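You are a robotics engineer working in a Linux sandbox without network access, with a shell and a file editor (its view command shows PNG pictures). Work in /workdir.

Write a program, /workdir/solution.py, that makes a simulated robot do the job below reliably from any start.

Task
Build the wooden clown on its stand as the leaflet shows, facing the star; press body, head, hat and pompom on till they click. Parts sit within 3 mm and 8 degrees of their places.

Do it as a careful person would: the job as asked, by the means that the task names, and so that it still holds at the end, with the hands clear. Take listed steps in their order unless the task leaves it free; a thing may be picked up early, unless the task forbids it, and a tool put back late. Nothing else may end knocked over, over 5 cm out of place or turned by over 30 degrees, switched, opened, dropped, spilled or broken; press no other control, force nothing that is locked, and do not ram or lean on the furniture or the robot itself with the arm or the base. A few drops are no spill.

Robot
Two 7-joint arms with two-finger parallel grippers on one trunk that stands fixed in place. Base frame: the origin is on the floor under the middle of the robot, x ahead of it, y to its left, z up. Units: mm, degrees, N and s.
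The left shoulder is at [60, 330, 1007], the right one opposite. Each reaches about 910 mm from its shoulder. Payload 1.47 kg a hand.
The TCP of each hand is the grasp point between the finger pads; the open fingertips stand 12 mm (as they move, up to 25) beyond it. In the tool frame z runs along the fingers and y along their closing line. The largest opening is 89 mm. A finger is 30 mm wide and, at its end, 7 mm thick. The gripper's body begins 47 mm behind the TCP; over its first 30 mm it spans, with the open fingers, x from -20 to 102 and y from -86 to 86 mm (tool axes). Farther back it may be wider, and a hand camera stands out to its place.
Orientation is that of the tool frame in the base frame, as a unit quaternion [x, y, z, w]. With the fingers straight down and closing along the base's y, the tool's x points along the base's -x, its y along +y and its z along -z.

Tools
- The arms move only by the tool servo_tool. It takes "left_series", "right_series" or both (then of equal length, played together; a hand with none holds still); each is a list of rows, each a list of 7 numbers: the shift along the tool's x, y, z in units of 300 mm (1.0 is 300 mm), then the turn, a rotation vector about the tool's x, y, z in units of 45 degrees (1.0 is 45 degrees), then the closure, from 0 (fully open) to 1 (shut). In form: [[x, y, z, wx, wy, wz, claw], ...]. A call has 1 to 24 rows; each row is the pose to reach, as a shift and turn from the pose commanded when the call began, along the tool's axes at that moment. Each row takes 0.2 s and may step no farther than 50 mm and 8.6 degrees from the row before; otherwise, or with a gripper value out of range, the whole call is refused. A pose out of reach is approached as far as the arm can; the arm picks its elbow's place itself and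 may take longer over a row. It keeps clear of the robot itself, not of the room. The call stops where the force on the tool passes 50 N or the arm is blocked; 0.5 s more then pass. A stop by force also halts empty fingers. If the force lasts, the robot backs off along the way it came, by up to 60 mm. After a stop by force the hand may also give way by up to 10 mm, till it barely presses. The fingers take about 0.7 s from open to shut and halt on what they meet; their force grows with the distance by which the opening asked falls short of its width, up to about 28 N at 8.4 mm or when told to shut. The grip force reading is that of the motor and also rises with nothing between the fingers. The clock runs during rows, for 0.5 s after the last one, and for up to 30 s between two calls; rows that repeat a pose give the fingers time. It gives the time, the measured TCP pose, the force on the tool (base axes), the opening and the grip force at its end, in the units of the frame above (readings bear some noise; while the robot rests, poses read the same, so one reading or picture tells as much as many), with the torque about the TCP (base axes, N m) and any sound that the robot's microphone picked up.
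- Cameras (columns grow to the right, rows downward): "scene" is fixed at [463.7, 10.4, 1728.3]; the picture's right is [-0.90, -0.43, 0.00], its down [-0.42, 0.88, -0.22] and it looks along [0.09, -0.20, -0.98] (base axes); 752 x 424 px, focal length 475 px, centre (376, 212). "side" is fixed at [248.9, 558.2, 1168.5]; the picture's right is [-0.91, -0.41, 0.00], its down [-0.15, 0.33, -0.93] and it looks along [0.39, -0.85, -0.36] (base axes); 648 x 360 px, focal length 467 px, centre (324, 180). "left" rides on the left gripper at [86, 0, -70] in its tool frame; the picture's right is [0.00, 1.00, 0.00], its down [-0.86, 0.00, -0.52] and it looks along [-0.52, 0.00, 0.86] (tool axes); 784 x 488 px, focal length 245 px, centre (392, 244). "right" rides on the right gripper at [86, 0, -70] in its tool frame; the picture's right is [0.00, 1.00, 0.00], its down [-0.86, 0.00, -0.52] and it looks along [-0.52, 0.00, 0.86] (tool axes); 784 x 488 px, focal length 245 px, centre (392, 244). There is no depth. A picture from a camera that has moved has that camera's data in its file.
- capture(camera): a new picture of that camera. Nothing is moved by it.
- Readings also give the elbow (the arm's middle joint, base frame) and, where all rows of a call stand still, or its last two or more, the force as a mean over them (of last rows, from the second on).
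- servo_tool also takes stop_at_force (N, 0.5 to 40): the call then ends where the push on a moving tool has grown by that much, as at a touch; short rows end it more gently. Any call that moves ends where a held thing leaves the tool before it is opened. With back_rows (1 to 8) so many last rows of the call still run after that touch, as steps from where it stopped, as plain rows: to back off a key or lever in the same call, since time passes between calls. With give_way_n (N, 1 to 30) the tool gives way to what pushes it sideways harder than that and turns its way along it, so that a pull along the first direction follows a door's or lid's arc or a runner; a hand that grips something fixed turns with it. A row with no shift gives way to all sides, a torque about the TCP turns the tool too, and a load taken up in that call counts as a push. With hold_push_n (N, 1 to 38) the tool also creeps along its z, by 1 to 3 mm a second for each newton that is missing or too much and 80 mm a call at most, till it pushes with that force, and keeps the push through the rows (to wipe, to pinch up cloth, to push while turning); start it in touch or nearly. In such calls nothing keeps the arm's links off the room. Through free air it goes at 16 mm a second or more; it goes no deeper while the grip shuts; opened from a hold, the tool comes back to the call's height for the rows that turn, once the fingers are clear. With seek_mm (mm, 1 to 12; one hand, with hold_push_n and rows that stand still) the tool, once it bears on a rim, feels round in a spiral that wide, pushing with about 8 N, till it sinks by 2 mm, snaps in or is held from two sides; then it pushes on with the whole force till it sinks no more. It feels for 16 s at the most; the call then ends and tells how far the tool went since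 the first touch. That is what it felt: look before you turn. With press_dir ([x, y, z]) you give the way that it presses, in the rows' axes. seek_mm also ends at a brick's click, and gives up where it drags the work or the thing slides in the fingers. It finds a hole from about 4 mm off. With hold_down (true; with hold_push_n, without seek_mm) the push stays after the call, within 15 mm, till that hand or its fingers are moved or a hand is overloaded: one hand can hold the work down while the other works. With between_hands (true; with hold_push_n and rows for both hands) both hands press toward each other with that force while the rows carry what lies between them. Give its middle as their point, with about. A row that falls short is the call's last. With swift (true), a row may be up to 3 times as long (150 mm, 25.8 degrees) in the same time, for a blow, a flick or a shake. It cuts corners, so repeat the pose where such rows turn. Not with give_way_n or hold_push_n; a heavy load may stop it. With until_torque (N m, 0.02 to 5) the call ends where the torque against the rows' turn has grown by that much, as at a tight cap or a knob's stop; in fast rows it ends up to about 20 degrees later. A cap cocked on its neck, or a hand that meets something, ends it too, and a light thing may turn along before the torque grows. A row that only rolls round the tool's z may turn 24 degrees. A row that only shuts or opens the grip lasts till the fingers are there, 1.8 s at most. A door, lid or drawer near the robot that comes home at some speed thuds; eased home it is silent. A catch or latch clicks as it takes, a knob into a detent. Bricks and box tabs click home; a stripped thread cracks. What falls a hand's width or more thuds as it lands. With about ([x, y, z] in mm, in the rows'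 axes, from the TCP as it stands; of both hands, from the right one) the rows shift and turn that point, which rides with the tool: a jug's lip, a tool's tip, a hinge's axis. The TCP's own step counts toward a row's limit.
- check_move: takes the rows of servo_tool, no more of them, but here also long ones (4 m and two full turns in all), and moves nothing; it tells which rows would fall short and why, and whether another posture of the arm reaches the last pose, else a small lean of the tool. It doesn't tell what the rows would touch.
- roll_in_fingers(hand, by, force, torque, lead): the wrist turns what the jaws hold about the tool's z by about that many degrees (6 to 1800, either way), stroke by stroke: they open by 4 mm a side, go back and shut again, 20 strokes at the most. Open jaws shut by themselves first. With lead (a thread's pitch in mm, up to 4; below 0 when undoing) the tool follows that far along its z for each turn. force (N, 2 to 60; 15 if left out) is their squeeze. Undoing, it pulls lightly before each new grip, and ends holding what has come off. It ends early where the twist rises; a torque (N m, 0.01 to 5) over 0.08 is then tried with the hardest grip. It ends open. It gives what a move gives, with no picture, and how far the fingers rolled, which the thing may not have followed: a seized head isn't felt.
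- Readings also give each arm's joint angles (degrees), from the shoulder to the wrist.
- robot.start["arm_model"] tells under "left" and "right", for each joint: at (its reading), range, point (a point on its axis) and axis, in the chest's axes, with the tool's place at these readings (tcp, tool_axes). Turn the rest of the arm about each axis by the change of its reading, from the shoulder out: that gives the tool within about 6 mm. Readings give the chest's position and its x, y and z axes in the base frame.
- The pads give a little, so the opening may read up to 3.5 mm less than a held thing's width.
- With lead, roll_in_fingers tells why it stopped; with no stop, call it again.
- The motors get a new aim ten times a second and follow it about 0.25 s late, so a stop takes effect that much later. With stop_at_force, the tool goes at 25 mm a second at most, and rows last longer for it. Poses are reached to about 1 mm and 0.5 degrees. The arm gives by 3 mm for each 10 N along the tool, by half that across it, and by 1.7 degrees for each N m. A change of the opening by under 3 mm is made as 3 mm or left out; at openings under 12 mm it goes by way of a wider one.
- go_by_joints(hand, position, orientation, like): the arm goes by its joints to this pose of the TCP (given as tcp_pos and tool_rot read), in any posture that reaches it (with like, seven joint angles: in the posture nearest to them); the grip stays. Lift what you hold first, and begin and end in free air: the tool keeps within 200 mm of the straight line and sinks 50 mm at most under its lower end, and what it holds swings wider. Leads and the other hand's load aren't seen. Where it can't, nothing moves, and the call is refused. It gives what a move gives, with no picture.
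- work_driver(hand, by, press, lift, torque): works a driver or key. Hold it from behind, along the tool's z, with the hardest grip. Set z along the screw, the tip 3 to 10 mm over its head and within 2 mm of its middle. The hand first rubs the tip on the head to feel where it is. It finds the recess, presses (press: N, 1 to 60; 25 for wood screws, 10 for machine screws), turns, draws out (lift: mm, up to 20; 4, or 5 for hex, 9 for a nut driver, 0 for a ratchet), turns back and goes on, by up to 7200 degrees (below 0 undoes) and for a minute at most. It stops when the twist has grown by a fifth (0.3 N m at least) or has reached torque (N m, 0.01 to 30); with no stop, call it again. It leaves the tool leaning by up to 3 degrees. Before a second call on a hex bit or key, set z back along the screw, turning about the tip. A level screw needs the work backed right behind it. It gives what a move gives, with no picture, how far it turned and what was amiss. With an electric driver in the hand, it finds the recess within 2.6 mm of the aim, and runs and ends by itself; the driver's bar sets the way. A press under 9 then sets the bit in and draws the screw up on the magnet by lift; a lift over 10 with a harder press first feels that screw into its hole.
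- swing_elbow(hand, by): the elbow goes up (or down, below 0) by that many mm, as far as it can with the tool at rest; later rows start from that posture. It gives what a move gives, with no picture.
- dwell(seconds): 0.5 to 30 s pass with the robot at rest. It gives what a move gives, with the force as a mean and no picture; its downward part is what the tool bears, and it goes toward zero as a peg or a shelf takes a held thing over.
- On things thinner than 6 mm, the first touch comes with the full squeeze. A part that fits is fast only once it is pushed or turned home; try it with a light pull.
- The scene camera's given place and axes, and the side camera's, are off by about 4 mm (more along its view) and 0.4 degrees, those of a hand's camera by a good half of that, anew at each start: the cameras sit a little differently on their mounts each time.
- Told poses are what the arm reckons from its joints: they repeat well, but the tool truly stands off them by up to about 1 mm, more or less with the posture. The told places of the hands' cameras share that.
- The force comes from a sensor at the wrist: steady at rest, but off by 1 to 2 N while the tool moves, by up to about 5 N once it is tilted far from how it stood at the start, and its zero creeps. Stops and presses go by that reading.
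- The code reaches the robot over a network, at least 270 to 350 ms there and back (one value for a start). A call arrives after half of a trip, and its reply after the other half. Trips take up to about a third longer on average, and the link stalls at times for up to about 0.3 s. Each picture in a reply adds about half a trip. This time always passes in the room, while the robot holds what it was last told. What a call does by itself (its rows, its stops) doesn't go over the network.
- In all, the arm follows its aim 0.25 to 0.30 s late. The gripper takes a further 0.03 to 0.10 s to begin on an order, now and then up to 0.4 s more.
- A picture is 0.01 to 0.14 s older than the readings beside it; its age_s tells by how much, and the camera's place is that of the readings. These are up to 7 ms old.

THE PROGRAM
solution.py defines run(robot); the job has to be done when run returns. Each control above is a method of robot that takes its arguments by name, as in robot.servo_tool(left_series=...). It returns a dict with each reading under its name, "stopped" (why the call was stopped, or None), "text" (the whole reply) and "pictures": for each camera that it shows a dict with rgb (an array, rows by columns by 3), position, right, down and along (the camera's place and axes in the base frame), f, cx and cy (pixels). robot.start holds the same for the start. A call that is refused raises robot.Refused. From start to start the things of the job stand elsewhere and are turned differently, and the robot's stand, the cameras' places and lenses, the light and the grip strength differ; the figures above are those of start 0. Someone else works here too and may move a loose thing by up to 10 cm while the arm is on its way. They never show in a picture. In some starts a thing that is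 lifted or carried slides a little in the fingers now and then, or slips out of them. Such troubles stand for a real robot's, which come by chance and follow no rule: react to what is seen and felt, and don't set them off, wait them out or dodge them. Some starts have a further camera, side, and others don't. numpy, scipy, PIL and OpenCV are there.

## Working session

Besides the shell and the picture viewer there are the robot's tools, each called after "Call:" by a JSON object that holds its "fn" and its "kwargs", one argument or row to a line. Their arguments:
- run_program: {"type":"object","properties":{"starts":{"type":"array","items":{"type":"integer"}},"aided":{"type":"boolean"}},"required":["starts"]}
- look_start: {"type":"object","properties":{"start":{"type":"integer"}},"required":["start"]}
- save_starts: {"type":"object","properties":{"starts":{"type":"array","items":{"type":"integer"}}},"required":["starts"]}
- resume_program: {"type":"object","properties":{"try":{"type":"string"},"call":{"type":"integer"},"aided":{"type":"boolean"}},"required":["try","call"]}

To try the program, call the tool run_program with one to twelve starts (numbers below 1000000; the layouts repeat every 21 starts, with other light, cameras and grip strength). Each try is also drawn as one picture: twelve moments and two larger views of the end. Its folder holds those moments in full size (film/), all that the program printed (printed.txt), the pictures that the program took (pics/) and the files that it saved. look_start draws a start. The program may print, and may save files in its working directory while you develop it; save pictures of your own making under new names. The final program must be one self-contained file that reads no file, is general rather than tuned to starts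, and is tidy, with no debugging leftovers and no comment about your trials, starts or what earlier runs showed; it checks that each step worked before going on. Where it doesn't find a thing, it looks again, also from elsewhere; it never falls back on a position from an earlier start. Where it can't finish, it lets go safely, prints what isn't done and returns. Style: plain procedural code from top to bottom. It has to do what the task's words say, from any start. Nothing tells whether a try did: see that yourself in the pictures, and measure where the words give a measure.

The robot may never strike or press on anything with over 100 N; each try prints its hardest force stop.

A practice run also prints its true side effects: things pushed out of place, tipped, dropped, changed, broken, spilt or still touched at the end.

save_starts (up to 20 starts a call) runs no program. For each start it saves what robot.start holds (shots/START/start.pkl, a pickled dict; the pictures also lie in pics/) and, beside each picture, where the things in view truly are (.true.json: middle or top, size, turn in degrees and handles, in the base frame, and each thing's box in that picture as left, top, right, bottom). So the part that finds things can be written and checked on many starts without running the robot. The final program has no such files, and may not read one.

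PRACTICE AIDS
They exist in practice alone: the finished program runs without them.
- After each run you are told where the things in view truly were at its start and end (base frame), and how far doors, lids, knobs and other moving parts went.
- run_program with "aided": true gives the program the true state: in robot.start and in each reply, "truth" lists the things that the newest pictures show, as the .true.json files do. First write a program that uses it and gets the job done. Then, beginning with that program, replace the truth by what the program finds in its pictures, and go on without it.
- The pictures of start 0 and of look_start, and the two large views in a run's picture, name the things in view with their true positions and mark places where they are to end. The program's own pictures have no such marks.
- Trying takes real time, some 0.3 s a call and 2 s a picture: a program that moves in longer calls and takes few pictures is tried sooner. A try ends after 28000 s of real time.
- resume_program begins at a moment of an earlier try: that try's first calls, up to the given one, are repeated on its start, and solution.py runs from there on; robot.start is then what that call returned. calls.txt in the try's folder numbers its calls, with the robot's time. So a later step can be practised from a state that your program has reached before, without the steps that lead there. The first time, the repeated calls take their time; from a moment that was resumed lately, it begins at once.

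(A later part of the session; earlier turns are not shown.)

```bash
cd /workdir; cat src/d_arms.py; cat dev.py
```

```text
# ---------------------------------------------------------------- arms

JOINT_LOW = np.array([-165, -105, -165, 30, -165, -75, -168.0])
JOINT_HIGH = np.array([165, 108, 165, 170, 165, 140, 168.0])
LINK_RADII = np.array([65, 65, 68, 62, 62, 58, 52, 46, 42, 48, 56, 54, 56, 48, 46.0])


class Setback(Exception):
    """A step did not work as planned and has to be planned anew."""


class NoWay(Setback):
    """An arm was not moved, as no free way was found for it."""


def take_readings(reply):
    for hand in HANDS:
        ARMS[hand].update(
            pose=frame(reply[hand + '_tcp_pos'], Rotation.from_quat(reply[hand + '_tool_rot']).as_matrix()),
            joints=np.array(reply[hand + '_joint angles']), opening=reply[hand + '_width'],
            force=np.array(reply[hand + '_force']))
    LINK['time'] = reply['time']
    return reply


def load_arms(start):
    chest = np.array(start['chest position'])
    for hand in HANDS:
        model = start['arm_model'][hand]
        axes = unit(np.array(model['axis'], float))
        tool = Rotation.from_matrix(np.array(model['tool_axes']).T).as_matrix()
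        ARMS[hand] = dict(zero=np.array(model['at']), axes=axes, pivots=np.array(model['point']) + chest,
                          skews=np.array([np.cross(np.eye(3), axis) for axis in axes]),
                          tool=frame(np.array(model['tcp']) + chest, tool),
                          claw=0.0, mount=np.eye(4), load=None)
    take_readings(start)


def forward(hand, joints):
    """Tool poses for rows of joint angles, with a point on each joint's axis and that axis."""
    arm = ARMS[hand]
    angles = np.radians(np.atleast_2d(joints) - arm['zero'])[..., None, None]
    rotation, shift = np.tile(np.eye(3), (len(angles), 1, 1)), 0
    pivots, axes = [], []
    for i, skew in enumerate(arm['skews']):
        pivots.append(rotation @ arm['pivots'][i] + shift)
        axes.append(rotation @ arm['axes'][i])
        rotation = rotation @ (np.eye(3) + np.sin(angles[:, i]) * skew + (1 - np.cos(angles[:, i])) * (skew @ skew))
        shift = pivots[-1] - rotation @ arm['pivots'][i]
    return frame(shift, rotation) @ arm['tool'], np.stack(pivots, 1), np.stack(axes, 1)


def inverse(hand, poses, seed=None, rounds=30):
    """Joint angles for tool poses, and which are reached.  The elbow is kept upright and off the wall."""
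    poses = poses.reshape(-1, 4, 4)
    joints = np.tile([0.0, 30, 0, 80, 0, 45, 0], (len(poses), 1))
    if seed is None:
        side = 1 if hand == 'right' else -1
        joints[:, 0] = side * heading(poses[:, :3, 3] - 200 * poses[:, :3, 2] - ARMS[hand]['pivots'][0])
        rest = np.swapaxes(forward(hand, joints)[0][:, :3, :3], 1, 2) @ poses[:, :3, :3]
        roll = np.arctan2(rest[:, 1, 0] - rest[:, 0, 1], rest[:, 0, 0] + rest[:, 1, 1])
        joints[:, 6] = np.clip(side * np.degrees(roll), -165, 165)
    else:
        joints[:] = seed
    for step in range(rounds):
        now, pivots, axes = forward(hand, joints)
        error = np.c_[(poses[:, :3, 3] - now[:, :3, 3]) / 250,
                      np.radians(to_vector(poses[:, :3, :3] @ np.swapaxes(now[:, :3, :3], 1, 2)))]
        columns = np.concatenate([np.cross(axes, now[:, None, :3, 3] - pivots) / 250, axes], 2)
        jacobian = np.swapaxes(columns, 1, 2)
        early = step < rounds - 6
        pull = -np.radians(joints) * [0, 0, 0.3, 0, 0.09, 0, 0] * (early and seed is None)
        if early and hand == 'right':
            forearm = pivots[:, 3] + 40 * axes[:, 4] - 72 * axes[:, 3]
            inward = np.cross(axes[:, :3], forearm[:, None] - pivots[:, :3])[..., 1]
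            pull[:, :3] += inward * np.maximum(0, ROOM['wall'] + 135 - forearm[:, 1:2]) / 50000
        damped = jacobian @ columns + np.eye(6) * (0.01 if early else 1e-4)
        change = columns @ np.linalg.solve(damped, error[..., None] - jacobian @ pull[..., None])
        change = np.degrees(change[..., 0] + pull)
        change *= np.minimum(1, 20 / (np.abs(change).max(1, keepdims=True) + 1e-9))
        joints = np.clip(joints + change, JOINT_LOW, JOINT_HIGH)
    now = forward(hand, joints)[0]
    return joints, (length(poses[:, :3, 3] - now[:, :3, 3]) < 1) & (np.abs(poses - now)[:, :3, :3].max((1, 2)) < 0.006)


def strain(joints):
    """Grows from nothing as postures near a joint's limit or a straight arm."""
    slack = np.minimum(joints - JOINT_LOW, JOINT_HIGH - joints)
    return (np.maximum(0, 1 - slack / 20) ** 2).sum(-1)


def link_balls(hand, joints):
    """Tool poses, and the centres of balls (with LINK_RADII) that cover the arm."""
    poses, pivots, axes = forward(hand, joints)
    side = 1 if hand == 'left' else -1
    shoulder, elbow, wrist = pivots[:, 1], pivots[:, 3], pivots[:, 4]
    upper, fore, elbow_out, wrist_out = (side * axes[:, i] * sign for i, sign in ((2, -1), (4, -1), (3, 1), (5, 1)))
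    flange, knuckle = (poses[:, :3, 3] - back * poses[:, :3, 2] for back in (150, 250))
    return poses, np.stack([
        shoulder + 130 * upper, shoulder + 215 * upper, elbow - 20 * elbow_out, elbow + 72 * elbow_out,
        wrist - 310 * fore + 55 * elbow_out, wrist - 245 * fore + 20 * elbow_out, wrist - 180 * fore,
        wrist - 120 * fore + 55 * wrist_out, wrist - 60 * fore + 80 * wrist_out, wrist + 70 * wrist_out,
        wrist - 15 * wrist_out, (wrist + knuckle) / 2, knuckle, (knuckle + flange) / 2, flange], 1)


def room_gap(points):
    """How far points are from the table top, the side wall and the leaflets that lean back."""
    height = points[..., 2] - ROOM['top']
    return np.minimum(np.minimum(height, points[..., 1] - ROOM['wall']),
                      (ROOM['leaflet'] - points[..., 0]) * 0.96 + height * 0.28)


def hand_points(opening):
    opening = round(opening)
    if ('skin', opening) not in MODELS:
        pieces = hand_pieces(opening)
        MODELS['skin', opening] = np.concatenate([surface(pieces[:6], 4)[0], surface(pieces[6:], 9)[0]]
                                                 + [piece['corners'] for piece in pieces])
    return MODELS['skin', opening]


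def hand_gap(poses, opening, points, reach=400):
    """How far a hand at each of these poses stays from some points."""
    gaps = np.full(len(poses), 60.0)
    pieces = hand_pieces(opening)
    for i, pose in enumerate(invert(poses)):
        local = apply(pose, points)
        local = local[(np.abs(local - (30, 0, -70)) < np.minimum(reach, (115, 115, 125))).all(1)]
        if len(local):
            gaps[i] = min(60.0, distance_to(pieces, local).min())
    return gaps


def points_of(things, spacing=None):
    points = np.concatenate([apply(thing['pose'], MODELS[thing['kind']]['points']) for thing in things]
                            + [np.zeros((0, 3))])
    return points if spacing is None else points[thin_out(points, spacing)]


def standing_things():
    return [thing for thing in THINGS if all(thing is not ARMS[hand]['load'] for hand in HANDS)]


def arm_gaps(hand, joints, obstacles, other_joints=None):
    """How far an arm's links, short of the hand, stay from the room, some points and the other arm."""
    _, balls = link_balls(hand, joints)
    gaps = (room_gap(balls) - LINK_RADII).min(1)
    high = obstacles[obstacles[:, 2] > balls[..., 2].min() - 120]
    if len(high):
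        high = high[thin_out(high, 15)]
        gaps = np.minimum(gaps, (length(balls[:, 6:, None] - high).min(2) - LINK_RADII[6:]).min(1))
    if other_joints is not None:
        others = link_balls(OTHER[hand], other_joints)[1]
        apart = length(balls[:, :, None] - others[:, None]) - LINK_RADII[:, None] - LINK_RADII
        gaps = np.minimum(gaps, apart.min((1, 2)))
    return gaps


def free_gaps(hand, joints, obstacles, other_joints=None):
    """How far an arm, its hand and its load stay from everything, the other arm included."""
    arm, other = ARMS[hand], ARMS[OTHER[hand]]
    other_joints = other['joints'] if other_joints is None else other_joints
    other_pose, other_balls = link_balls(OTHER[hand], other_joints)
    beside = [obstacles, apply(other_pose[0], hand_points(other['opening']))]
    if other['load'] is not None:
        beside.append(apply(other_pose[0] @ other['grip'], MODELS[other['load']['kind']]['points'][::4]))
    beside = np.concatenate(beside)
    poses = forward(hand, joints)[0]
    corners = np.concatenate([piece['corners'] for piece in hand_pieces(arm['opening'])])
    gaps = np.minimum(arm_gaps(hand, joints, beside, other_joints), hand_gap(poses, arm['opening'], beside))
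    if arm['load'] is not None:
        hull = apply(arm['grip'], MODELS[arm['load']['kind']]['hull'])
        hull = hull[thin_out(hull, 8)]
        corners = np.concatenate([corners, hull])
        around = block(HOLE, *[np.r_[np.c_[hull.min(0), hull.max(0)][:2].ravel(), z]
                               for z in (hull[:, 2].min(), hull[:, 2].max())])
        gaps = np.minimum(gaps, [distance_to([around], apply(pose, beside)).min() for pose in invert(poses)])
    corners = apply(poses, corners)
    gaps = np.minimum(gaps, (length(corners[:, :, None] - other_balls[0]) - LINK_RADII).min((1, 2)))
    return np.minimum(gaps, room_gap(corners).min(1))


def all_obstacles():
    return np.concatenate([points_of(standing_things(), 6), ROOM['clutter']])


def leg_is_free(hand, start, end, obstacles):
    """Whether the straight way between two postures keeps clear, and keeps a load over the table."""
    way = np.linspace(start, end, int(np.abs(end - start).max() / 4) + 3)
    gaps = free_gaps(hand, way, obstacles)
    from_ends = np.minimum(np.abs(way - start).max(1), np.abs(way - end).max(1))
    needed = np.minimum(20, min(gaps[0], gaps[-1]) - 4 + 0.2 * from_ends)
    reach = forward(hand, way)[0][:, 0, 3]
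    over = ARMS[hand]['load'] is None or reach.min() > min(ROOM['front'] + 30, reach[0], reach[-1]) - 15
    return over and (gaps >= needed).all()


def route(hand, goal):
    """Postures that lead the arm freely to a goal: straight, else raised, else by a detour."""
    start, obstacles = ARMS[hand]['joints'], all_obstacles()
    if leg_is_free(hand, start, goal, obstacles):
        return [goal]
    ends = np.array([start, goal])
    poses = forward(hand, ends)[0]
    back = unit(ARMS[hand]['pivots'][0] - poses[:, :3, 3]) * [1, 1, 0]
    outs = [[start], [goal]]
    for rise, draw in ((40, 0), (90, 0), (40, 50), (150, 30), (90, 90)):
        raised, reached = inverse(hand, shifted(poses, rise * UP + draw * back), ends, 14)
        for end in (0, 1):
            if reached[end] and leg_is_free(hand, ends[end], raised[end], obstacles):
                outs[end].append(raised[end])
        if leg_is_free(hand, outs[0][-1], outs[1][-1], obstacles):
            return [outs[0][-1]] * (len(outs[0]) > 1) + [outs[1][-1]] * (len(outs[1]) > 1) + [goal]
    for attempt in range(150):
        first, last = (RNG.integers(len(out)) for out in outs)
        a, b = outs[0][first], outs[1][last]
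        stray = RNG.normal(0, 0.6 + attempt / 80, 7) * [14, 12, 14, 12, 20, 20, 20]
        middle = np.clip(a + (b - a) * RNG.uniform(0.2, 0.8) + stray, JOINT_LOW, JOINT_HIGH)
        if (free_gaps(hand, middle[None], obstacles)[0] > 30
                and leg_is_free(hand, a, middle, obstacles) and leg_is_free(hand, middle, b, obstacles)):
            return [a] * int(first > 0) + [middle] + [b] * int(last > 0) + [goal]
    raise NoWay('no free way for the %s arm' % hand)


def hop_size(hand, start, end):
    """The share of a leg that go_by_joints can take at once, with the tool near its straight line."""
    share = min(1.0, 100 / (np.abs(end - start).max() + 1e-6))
    while share > 0.1:
        spots = forward(hand, np.linspace(start, start + share * (end - start), 12))[0][:, :3, 3]
        if (length(spots - np.linspace(spots[0], spots[-1], 12)).max() < 110
                and spots[:, 2].min() > spots[[0, -1], 2].min() - 25):
            break
        share *= 0.7
    return share


def travel(hand, goal):
    """Takes an arm to a posture through free air."""
    arm, caution = ARMS[hand], 1.0
    way = route(hand, goal)
    for _ in range(40):
        share = hop_size(hand, arm['joints'], way[0]) * caution
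        share = 1 / np.ceil(1 / share - 1e-6)
        posture = arm['joints'] + share * (way[0] - arm['joints'])
        pose = forward(hand, posture)[0][0]
        try:
            reply = take_readings(LINK['robot'].go_by_joints(
                hand=hand, position=pose[:3, 3].tolist(), like=posture.tolist(),
                orientation=Rotation.from_matrix(pose[:3, :3]).as_quat().tolist()))
        except LINK['robot'].Refused as refusal:
            log('refused', hand, arm['joints'], posture, refusal)  # DEV
            caution /= 2
            if caution < 0.1:
                raise Setback('the %s arm finds no way: %s' % (hand, refusal))
            continue
        log('hop', hand, pose[:3, 3], 'q', posture.round(), 'dq', (arm['joints'] - posture).round(), reply['stopped'])  # DEV
        if reply['stopped'] or length(arm['pose'][:3, 3] - pose[:3, 3]) > 15:
            log(reply['text'])  # DEV
            raise Setback('the %s arm was stopped on its way' % hand)
        carry_load(hand)
        if np.abs(arm['joints'] - posture).max() > 40:
            way = route(hand, goal)
        elif share == 1:
            way, caution = way[1:], 1.0
            if not way:
                return
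    raise Setback('the %s arm does not arrive' % hand)


def carry_load(hand):
    arm = ARMS[hand]
    if arm['load'] is not None:
        arm['load']['pose'] = arm['pose'] @ arm['grip']


def glide(hand, goals, stride=25.0, rest=0, **options):
    """Moves the tool along straight lines through some poses, by at most stride mm a row."""
    arm = ARMS[hand]
    here, way = arm['pose'], []
    for goal in goals:
        shift, swing = goal[:3, 3] - here[:3, 3], to_vector(goal[:3, :3] @ here[:3, :3].T)
        count = int(max(1, np.ceil(length(shift) / stride), np.ceil(length(swing) / 5)))
        shares = np.arange(1, count + 1)[:, None] / count
        way += list(frame(here[:3, 3] + shares * shift, from_vector(shares * swing) @ here[:3, :3]))
        here = goal
    way += [here] * rest
    here = arm['pose']
    while way:
        steps = invert(here) @ np.array(way[:24])
        rows = np.c_[steps[:, :3, 3] / 300, to_vector(steps[:, :3, :3]) / 45, np.full(len(steps), arm['claw'])]
        reply = take_readings(LINK['robot'].servo_tool(**{hand + '_series': rows.tolist()}, **options))
        here, way = way[:24][-1], way[24:]
        carry_load(hand)
        log('glide', hand, arm['pose'][:3, 3], 'err', arm['pose'][:3, 3] - here[:3, 3], 'F', arm['force'], 'w', arm['opening'], reply['stopped'], remarks(reply))  # DEV
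        if reply['stopped']:
            break
    return reply


def set_opening(hand, opening):
    """Moves the fingers and waits for them; an opening of nothing grips with full force."""
    ARMS[hand]['claw'] = float(np.clip(1 - opening / FULL_OPENING, 0, 1))
    return glide(hand, [ARMS[hand]['pose']], rest=2)


def snapshot(hand):
    """A picture from a hand's camera, with the places of both hands in it."""
    arm = ARMS[hand]
    shot = LINK['robot'].capture(camera=hand)
    picture = picture_from(shot['pictures'][hand])
    arm['pose'] = picture['told'] @ invert(CAMERA_MOUNT)
    carry_load(hand)
    picture.update(hand=hand, pose=picture['told'] @ arm['mount'],
                   hands=[(hand_pieces(ARMS[h]['opening'])[:10 if h == hand else None], ARMS[h]['pose']) for h in HANDS])
    if 'table' in arm:
        develop(picture, arm['table'])
    keep(picture, shot)  # DEV
    return picture


def picture_from(shot):
    axes = Rotation.from_matrix(np.array([shot['right'], shot['down'], shot['along']]).T).as_matrix()
    pose = frame(shot['position'], axes)
    return dict(raw=shot['rgb'], told=pose, pose=pose, f=shot['f'], centre=np.array([shot['cx'], shot['cy']], float),
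                hand=None, hands=[])
import sys,glob,json,pickle,time,os
for m in sorted(glob.glob('/workdir/src/*.py')): exec(compile(open(m).read(),m,'exec'))
from PIL import Image
DEV['out']=sys.stdout
np.set_printoptions(precision=2,suppress=True,linewidth=220)
KIND={'doll stand':'stand','clown shoe':'shoe','ankle frill':'frill','striped leg bead':'bead','clown body':'body','clown arm':'arm','neck ruff':'ruff','clown head':'head','yarn hair ring':'hair','clown hat':'hat','pompom':'pompom','wooden balloon':'balloon'}
build_models(); build_colour_table(); ROOM['top']=740.
def sheet(ims,cols,out='/tmp/a.png'):
    h,w=ims[0].shape[:2]
    W=np.zeros((h*((len(ims)+cols-1)//cols),w*cols,3),np.uint8)
    for k,i in enumerate(ims): W[(k//cols)*h:(k//cols+1)*h,(k%cols)*w:(k%cols+1)*w]=i
    Image.fromarray(W).save(out)
def show(pic,things,around=(),half=None,size=360,ctr=None,label=''):
    P=centre_of(things[0]) if ctr is None else ctr
    half=half or MODELS[things[0]['kind']]['radius']*1.25+3
    uv,d=project(pic,P); r=half*pic['f']/d; k=size/2/r
    A=np.array([[1/k,0,uv[0]-r-.5+.5/k],[0,1/k,uv[1]-r-.5+.5/k]])
    im=np.clip(cv2.warpAffine(pic['rgb']*[1.05,1.15,1.2],A,(size,size),flags=cv2.INTER_CUBIC|cv2.WARP_INVERSE_MAP),0,255).astype(np.uint8)
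    for t in things:
        line=outline(pic,MODELS[t['kind']]['pieces'],t['pose'],bodies_in(pic,[o for o in [*things,*around] if o is not t]))
        if line is None: continue
        off,fitn=find_edges(pic,line,2)
        for p,n,o,f in zip(line['pixels'],line['normals'],off*line['coarse'],fitn):
            a=(p-uv+r)*k; b=(p+n*o-uv+r)*k
            cv2.circle(im,(int(a[0]),int(a[1])),1,(255,0,255),-1)
            if f>0.12: cv2.line(im,(int(a[0]),int(a[1])),(int(b[0]),int(b[1])),(0,255,0),1)
    if label: cv2.putText(im,label,(3,14),0,0.45,(0,0,0),3); cv2.putText(im,label,(3,14),0,0.45,(255,255,255),1)
    return im
def classes(pic):
    pal=np.array([(90,120,140),(255,255,255),(20,20,20),(255,0,0),(0,60,255),(255,255,0),(200,130,60),(0,220,100)],float)
    P=MODELS['colours'][pic['index']]
    im=P@pal+(1-P.sum(2,keepdims=True))*[255,0,255]
    im[~pic['clear']]*=0.6
    return im.clip(0,255).astype(np.uint8)
def oldpic(f,h='right',corr=None,table=None):
    c=json.load(open(f.replace('.png','.json')))
    T=frame(c['position'],Rotation.from_matrix(np.array([c['right'],c['down'],c['along']]).T).as_matrix())
    hands=[]
    for k in HANDS:
        tool=T@invert(CAMERA_MOUNT) if k==h else frame(c[k+'_tcp_pos'],Rotation.from_quat(c[k+'_tool_rot']).as_matrix())
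        hands.append((hand_pieces(c[k+'_width'])[:10 if k==h else 99],tool))
    p=dict(raw=np.array(Image.open(f).convert('RGB')),pose=T if corr is None else T@corr,f=c['f'],centre=np.array([c['cx'],c['cy']],float),hand=h,hands=hands,doubt=0.4,truth=c.get('truth',[]),name=f)
    develop(p,table_colour([p]) if table is None else table)
    return p
def loadpic(f,table=None):
    s=pickle.load(open(f.replace('.png','.pkl'),'rb'))
    p=dict(raw=np.array(Image.open(f.replace('.pkl','.png')).convert('RGB')),told=s['told'],pose=s['pose'],f=s['f'],centre=s['centre'],hand=s['hand'],doubt=0.4,truth=s['truth'],name=f,state=s,
      hands=[(hand_pieces(s['arms'][h]['opening'])[:10 if h==s['hand'] else None],s['arms'][h]['pose']) for h in HANDS])
    if table is None: table=s['arms'][s['hand']]['table']
    if table is not None: develop(p,table)
    return p
def loadsurvey(run,cal=True):
    n=int(run.split('start')[-1])%21
    load_arms(pickle.load(open(f'/workdir/shots/{n%20}/start.pkl','rb')))
    ps=[loadpic(f) for f in sorted(glob.glob(f'/workdir/runs/{run}/p0*.png'))[:12]]
    ROOM.update(top=740.0, front=490.0, wall=-480.0, leaflet=845.0, clutter=np.zeros((0, 3)))
    for h in HANDS: ARMS[h]['table']=table_colour([p for p in ps if p['hand']==h])
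    for p in ps: develop(p,ARMS[p['hand']]['table'])
    for h in HANDS: ARMS[h]['mount']=np.eye(4)
    for p in ps: p['pose']=p['told']
    if cal:
        fit(ps,[],[],reaches=(16,10,6,3,2),calibrate=True)
        measure_room(ps)
    truth={}
    for p in ps:
        for t in p['truth'] or []: truth[(t['name'],tuple(t['centre']))]=t
    return ps,[dict(t,kind=KIND[t['name']]) for t in truth.values() if t['name'] in KIND]
RUNS=['007_start2','007_start13','008_start7','008_start8','008_start10','008_start11','008_start14']
def mvec(h): return np.r_[ARMS[h]['mount'][:3,3],to_vector(ARMS[h]['mount'][:3,:3])]
def truepose(t,sign=1):
    R=turn('ZX',t['yaw'],sign*t['tilt']); k=t['kind']
    return frame(np.array(t['centre'])-R@MODELS[k]['box'],R)
def load12(run,pat):
    ps=[]
    for f in sorted(glob.glob(f'/workdir/runs/{run}_start12/{pat}.png')):
        p=oldpic(f,table=TABLE12); p['told']=p['pose']; p['pose']=p['told']@ARMS['right']['mount']
        p['truth']=[dict(t,kind=KIND[t['name']]) for t in p['truth'] if t['name'] in KIND]
        ps.append(p)
    return ps
def init12():
    global TABLE12
    load_arms(pickle.load(open('/workdir/shots/12/start.pkl','rb')))
    TABLE12=table_colour([oldpic(f) for f in glob.glob('/workdir/runs/004_start12/*_0.png')])
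    ps=load12('004','*_0')[:8]
    fit(ps,[],[],reaches=(16,10,6,3,2),calibrate=True)
def loadclose(run):
    """survey + close pictures, things from truth; returns list of scenes (pictures, thing, around)"""
    ps,tr=loadsurvey(run)
    things=[dict(kind=t['kind'],pose=truepose(t),truth=t) for t in tr]
    for f in sorted(glob.glob(f'/workdir/runs/{run}/p0*.png'))[12:]:
        p=loadpic(f); p['pose']=p['told']@ARMS[p['hand']]['mount']; ps.append(p)
    for t in things:
        t['pics']=[p for p in ps if any(x['name']==t['truth']['name'] and x['centre']==t['truth']['centre'] for x in p['truth']) and within(p,project(p,centre_of(t))[0],10) and project(p,centre_of(t))[1]<230]
        t['pics'].sort(key=lambda p:(p['state']['tag']!=t['kind'],project(p,centre_of(t))[1]))
    return ps,things
def boxc(t): return apply(t['pose'],MODELS[t['kind']]['box'][None])[0]
```

View /workdir/start0/pics/000_scene.png

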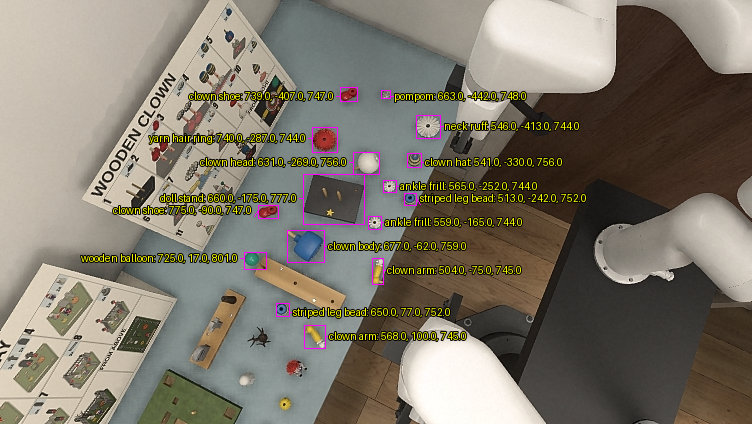

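```bash
cd /workdir; cat x_collect.py; ls runs; ls pics | head -30; ls runs/009_start0 | head -20
```

```text
KIND={'doll stand':'stand','clown shoe':'shoe','ankle frill':'frill','striped leg bead':'bead','clown body':'body','clown arm':'arm','neck ruff':'ruff','clown head':'head','yarn hair ring':'hair','clown hat':'hat','pompom':'pompom','wooden balloon':'balloon'}
def run(robot):
    LINK['robot']=robot
    build_models(); build_colour_table(); load_arms(robot.start)
    survey(robot.start)
    truth={}
    for f in range(1,DEV['count']+1):
        for t in pickle.load(open('p%03d.pkl'%f,'rb'))['truth']:
            if t['name'] in KIND: truth[(t['name'],tuple(t['centre']))]=t
    for t in truth.values():
        k=KIND[t['name']]; R=turn('ZX',t['yaw'],t['tilt'])
        THINGS.append(dict(kind=k,pose=frame(np.array(t['centre'])-R@MODELS[k]['middle'],R)))
    y=[t for t in THINGS if t['kind']=='balloon'][0]['pose'][1,3]
    ROOM['clutter']=np.r_[np.mgrid[490:850:20, y+60:y+400:20, 845:846].reshape(3,-1).T, np.mgrid[540:740:15,y-20:y+21:20,757:758].reshape(3,-1).T]
    for hand in HANDS:
        done=set()
        for t in sorted(THINGS,key=lambda t:t['pose'][1,3]):
            c=centre_of(t)
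            if (hand=='right' and c[1]>y) or (hand=='left' and c[1]<-200) or t['kind'] in done: continue
            done.add(t['kind'])
            base=heading(c-ARMS[hand]['pivots'][0])
            for az,el in ((-60,15),(0,12),(65,20),(RNG.uniform(-30,30),60))[:4 if hand=='right' else 3]:
                ideal=aim(base+az,90-el)[:,2]
                try:
                    watch(hand,c,ideal)
                except Setback as e:
                    log(e); continue
                take_readings(robot.dwell(seconds=0.5))
                DEV['tag']=t['kind']
                snapshot(hand)
        park(hand)
002_start0
003_start0
004_start12
005_start12
006_start12
007_start13
007_start2
008_start10
008_start11
008_start14
008_start7
008_start8
009_start0
009_start7
calls.txt
film
film.png
found.pkl
log.txt
mounts.pkl
p001.pkl
p001.png
p002.pkl
p002.png
p003.pkl
p003.png
p004.pkl
p004.png
p005.pkl
p005.png
p006.pkl
p006.png
p007.pkl
p007.png
```

```bash
cd /workdir; cat > /tmp/l.py <<'E'
import json,glob
for n in range(20):
    T={}
    for f in glob.glob(f'/workdir/shots/{n}/pics/*.true.json')+glob.glob(f'/workdir/shots/{n}/*.true.json'):
        d=json.load(open(f)); d=d if isinstance(d,list) else d.get('things',d)
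        for t in d: T[(t['name'],tuple(t['centre']))]=t
    g=lambda nm:[t for t in T.values() if t['name']==nm]
    s=g('doll stand')
    print(n,len(T),[(t['centre'][:2],t['yaw']) for t in s],'arms',[(t['tilt'],t['centre'][2]) for t in g('clown arm')])
print(sorted(set(k[0] for k in T)))
E
python3 /tmp/l.py
```

```text
0 16 [([660.0, -175.0], -168.0)] arms [(64, 745.0), (67, 745.0)]
1 16 [([677.0, -168.0], -107.0)] arms [(162, 752.0), (126, 750.0)]
2 16 [([680.0, -122.0], -96.0)] arms [(126, 750.0), (126, 750.0)]
3 16 [([700.0, -95.0], -90.0)] arms [(67, 745.0), (90, 747.0)]
4 16 [([698.0, -105.0], 173.0)] arms [(126, 750.0), (126, 750.0)]
5 16 [([669.0, -18.0], -80.0)] arms [(127, 750.0), (67, 745.0)]
6 16 [([726.0, -87.0], -112.0)] arms [(136, 751.0), (162, 752.0)]
7 16 [([631.0, -70.0], 158.0)] arms [(67, 745.0), (126, 750.0)]
8 16 [([700.0, -45.0], -90.0)] arms [(67, 745.0), (67, 745.0)]
9 16 [([706.0, -52.0], -92.0)] arms [(67, 745.0), (126, 750.0)]
10 16 [([698.0, -131.0], -89.0)] arms [(126, 750.0), (15, 757.0)]
11 16 [([700.0, -45.0], -90.0)] arms [(90, 747.0), (162, 752.0)]
12 16 [([700.0, -145.0], -90.0)] arms [(67, 745.0), (67, 745.0)]
13 16 [([678.0, 11.0], 176.0)] arms [(90, 747.0), (7, 758.0)]
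14 16 [([683.0, -47.0], -1.0)] arms [(0, 757.0), (162, 752.0)]
15 16 [([677.0, -88.0], 83.0)] arms [(162, 752.0), (90, 747.0)]
16 16 [([697.0, -9.0], -94.0)] arms [(136, 751.0), (98, 748.0)]
17 16 [([700.0, -45.0], -90.0)] arms [(67, 745.0), (162, 752.0)]
18 16 [([672.0, -6.0], -96.0)] arms [(67, 745.0), (67, 745.0)]
19 16 [([756.0, 7.0], 45.0)] arms [(136, 751.0), (67, 745.0)]
['ankle frill', 'clown arm', 'clown body', 'clown hat', 'clown head', 'clown shoe', 'doll stand', 'neck ruff', 'pompom', 'striped leg bead', 'wooden balloon', 'yarn hair ring']
```

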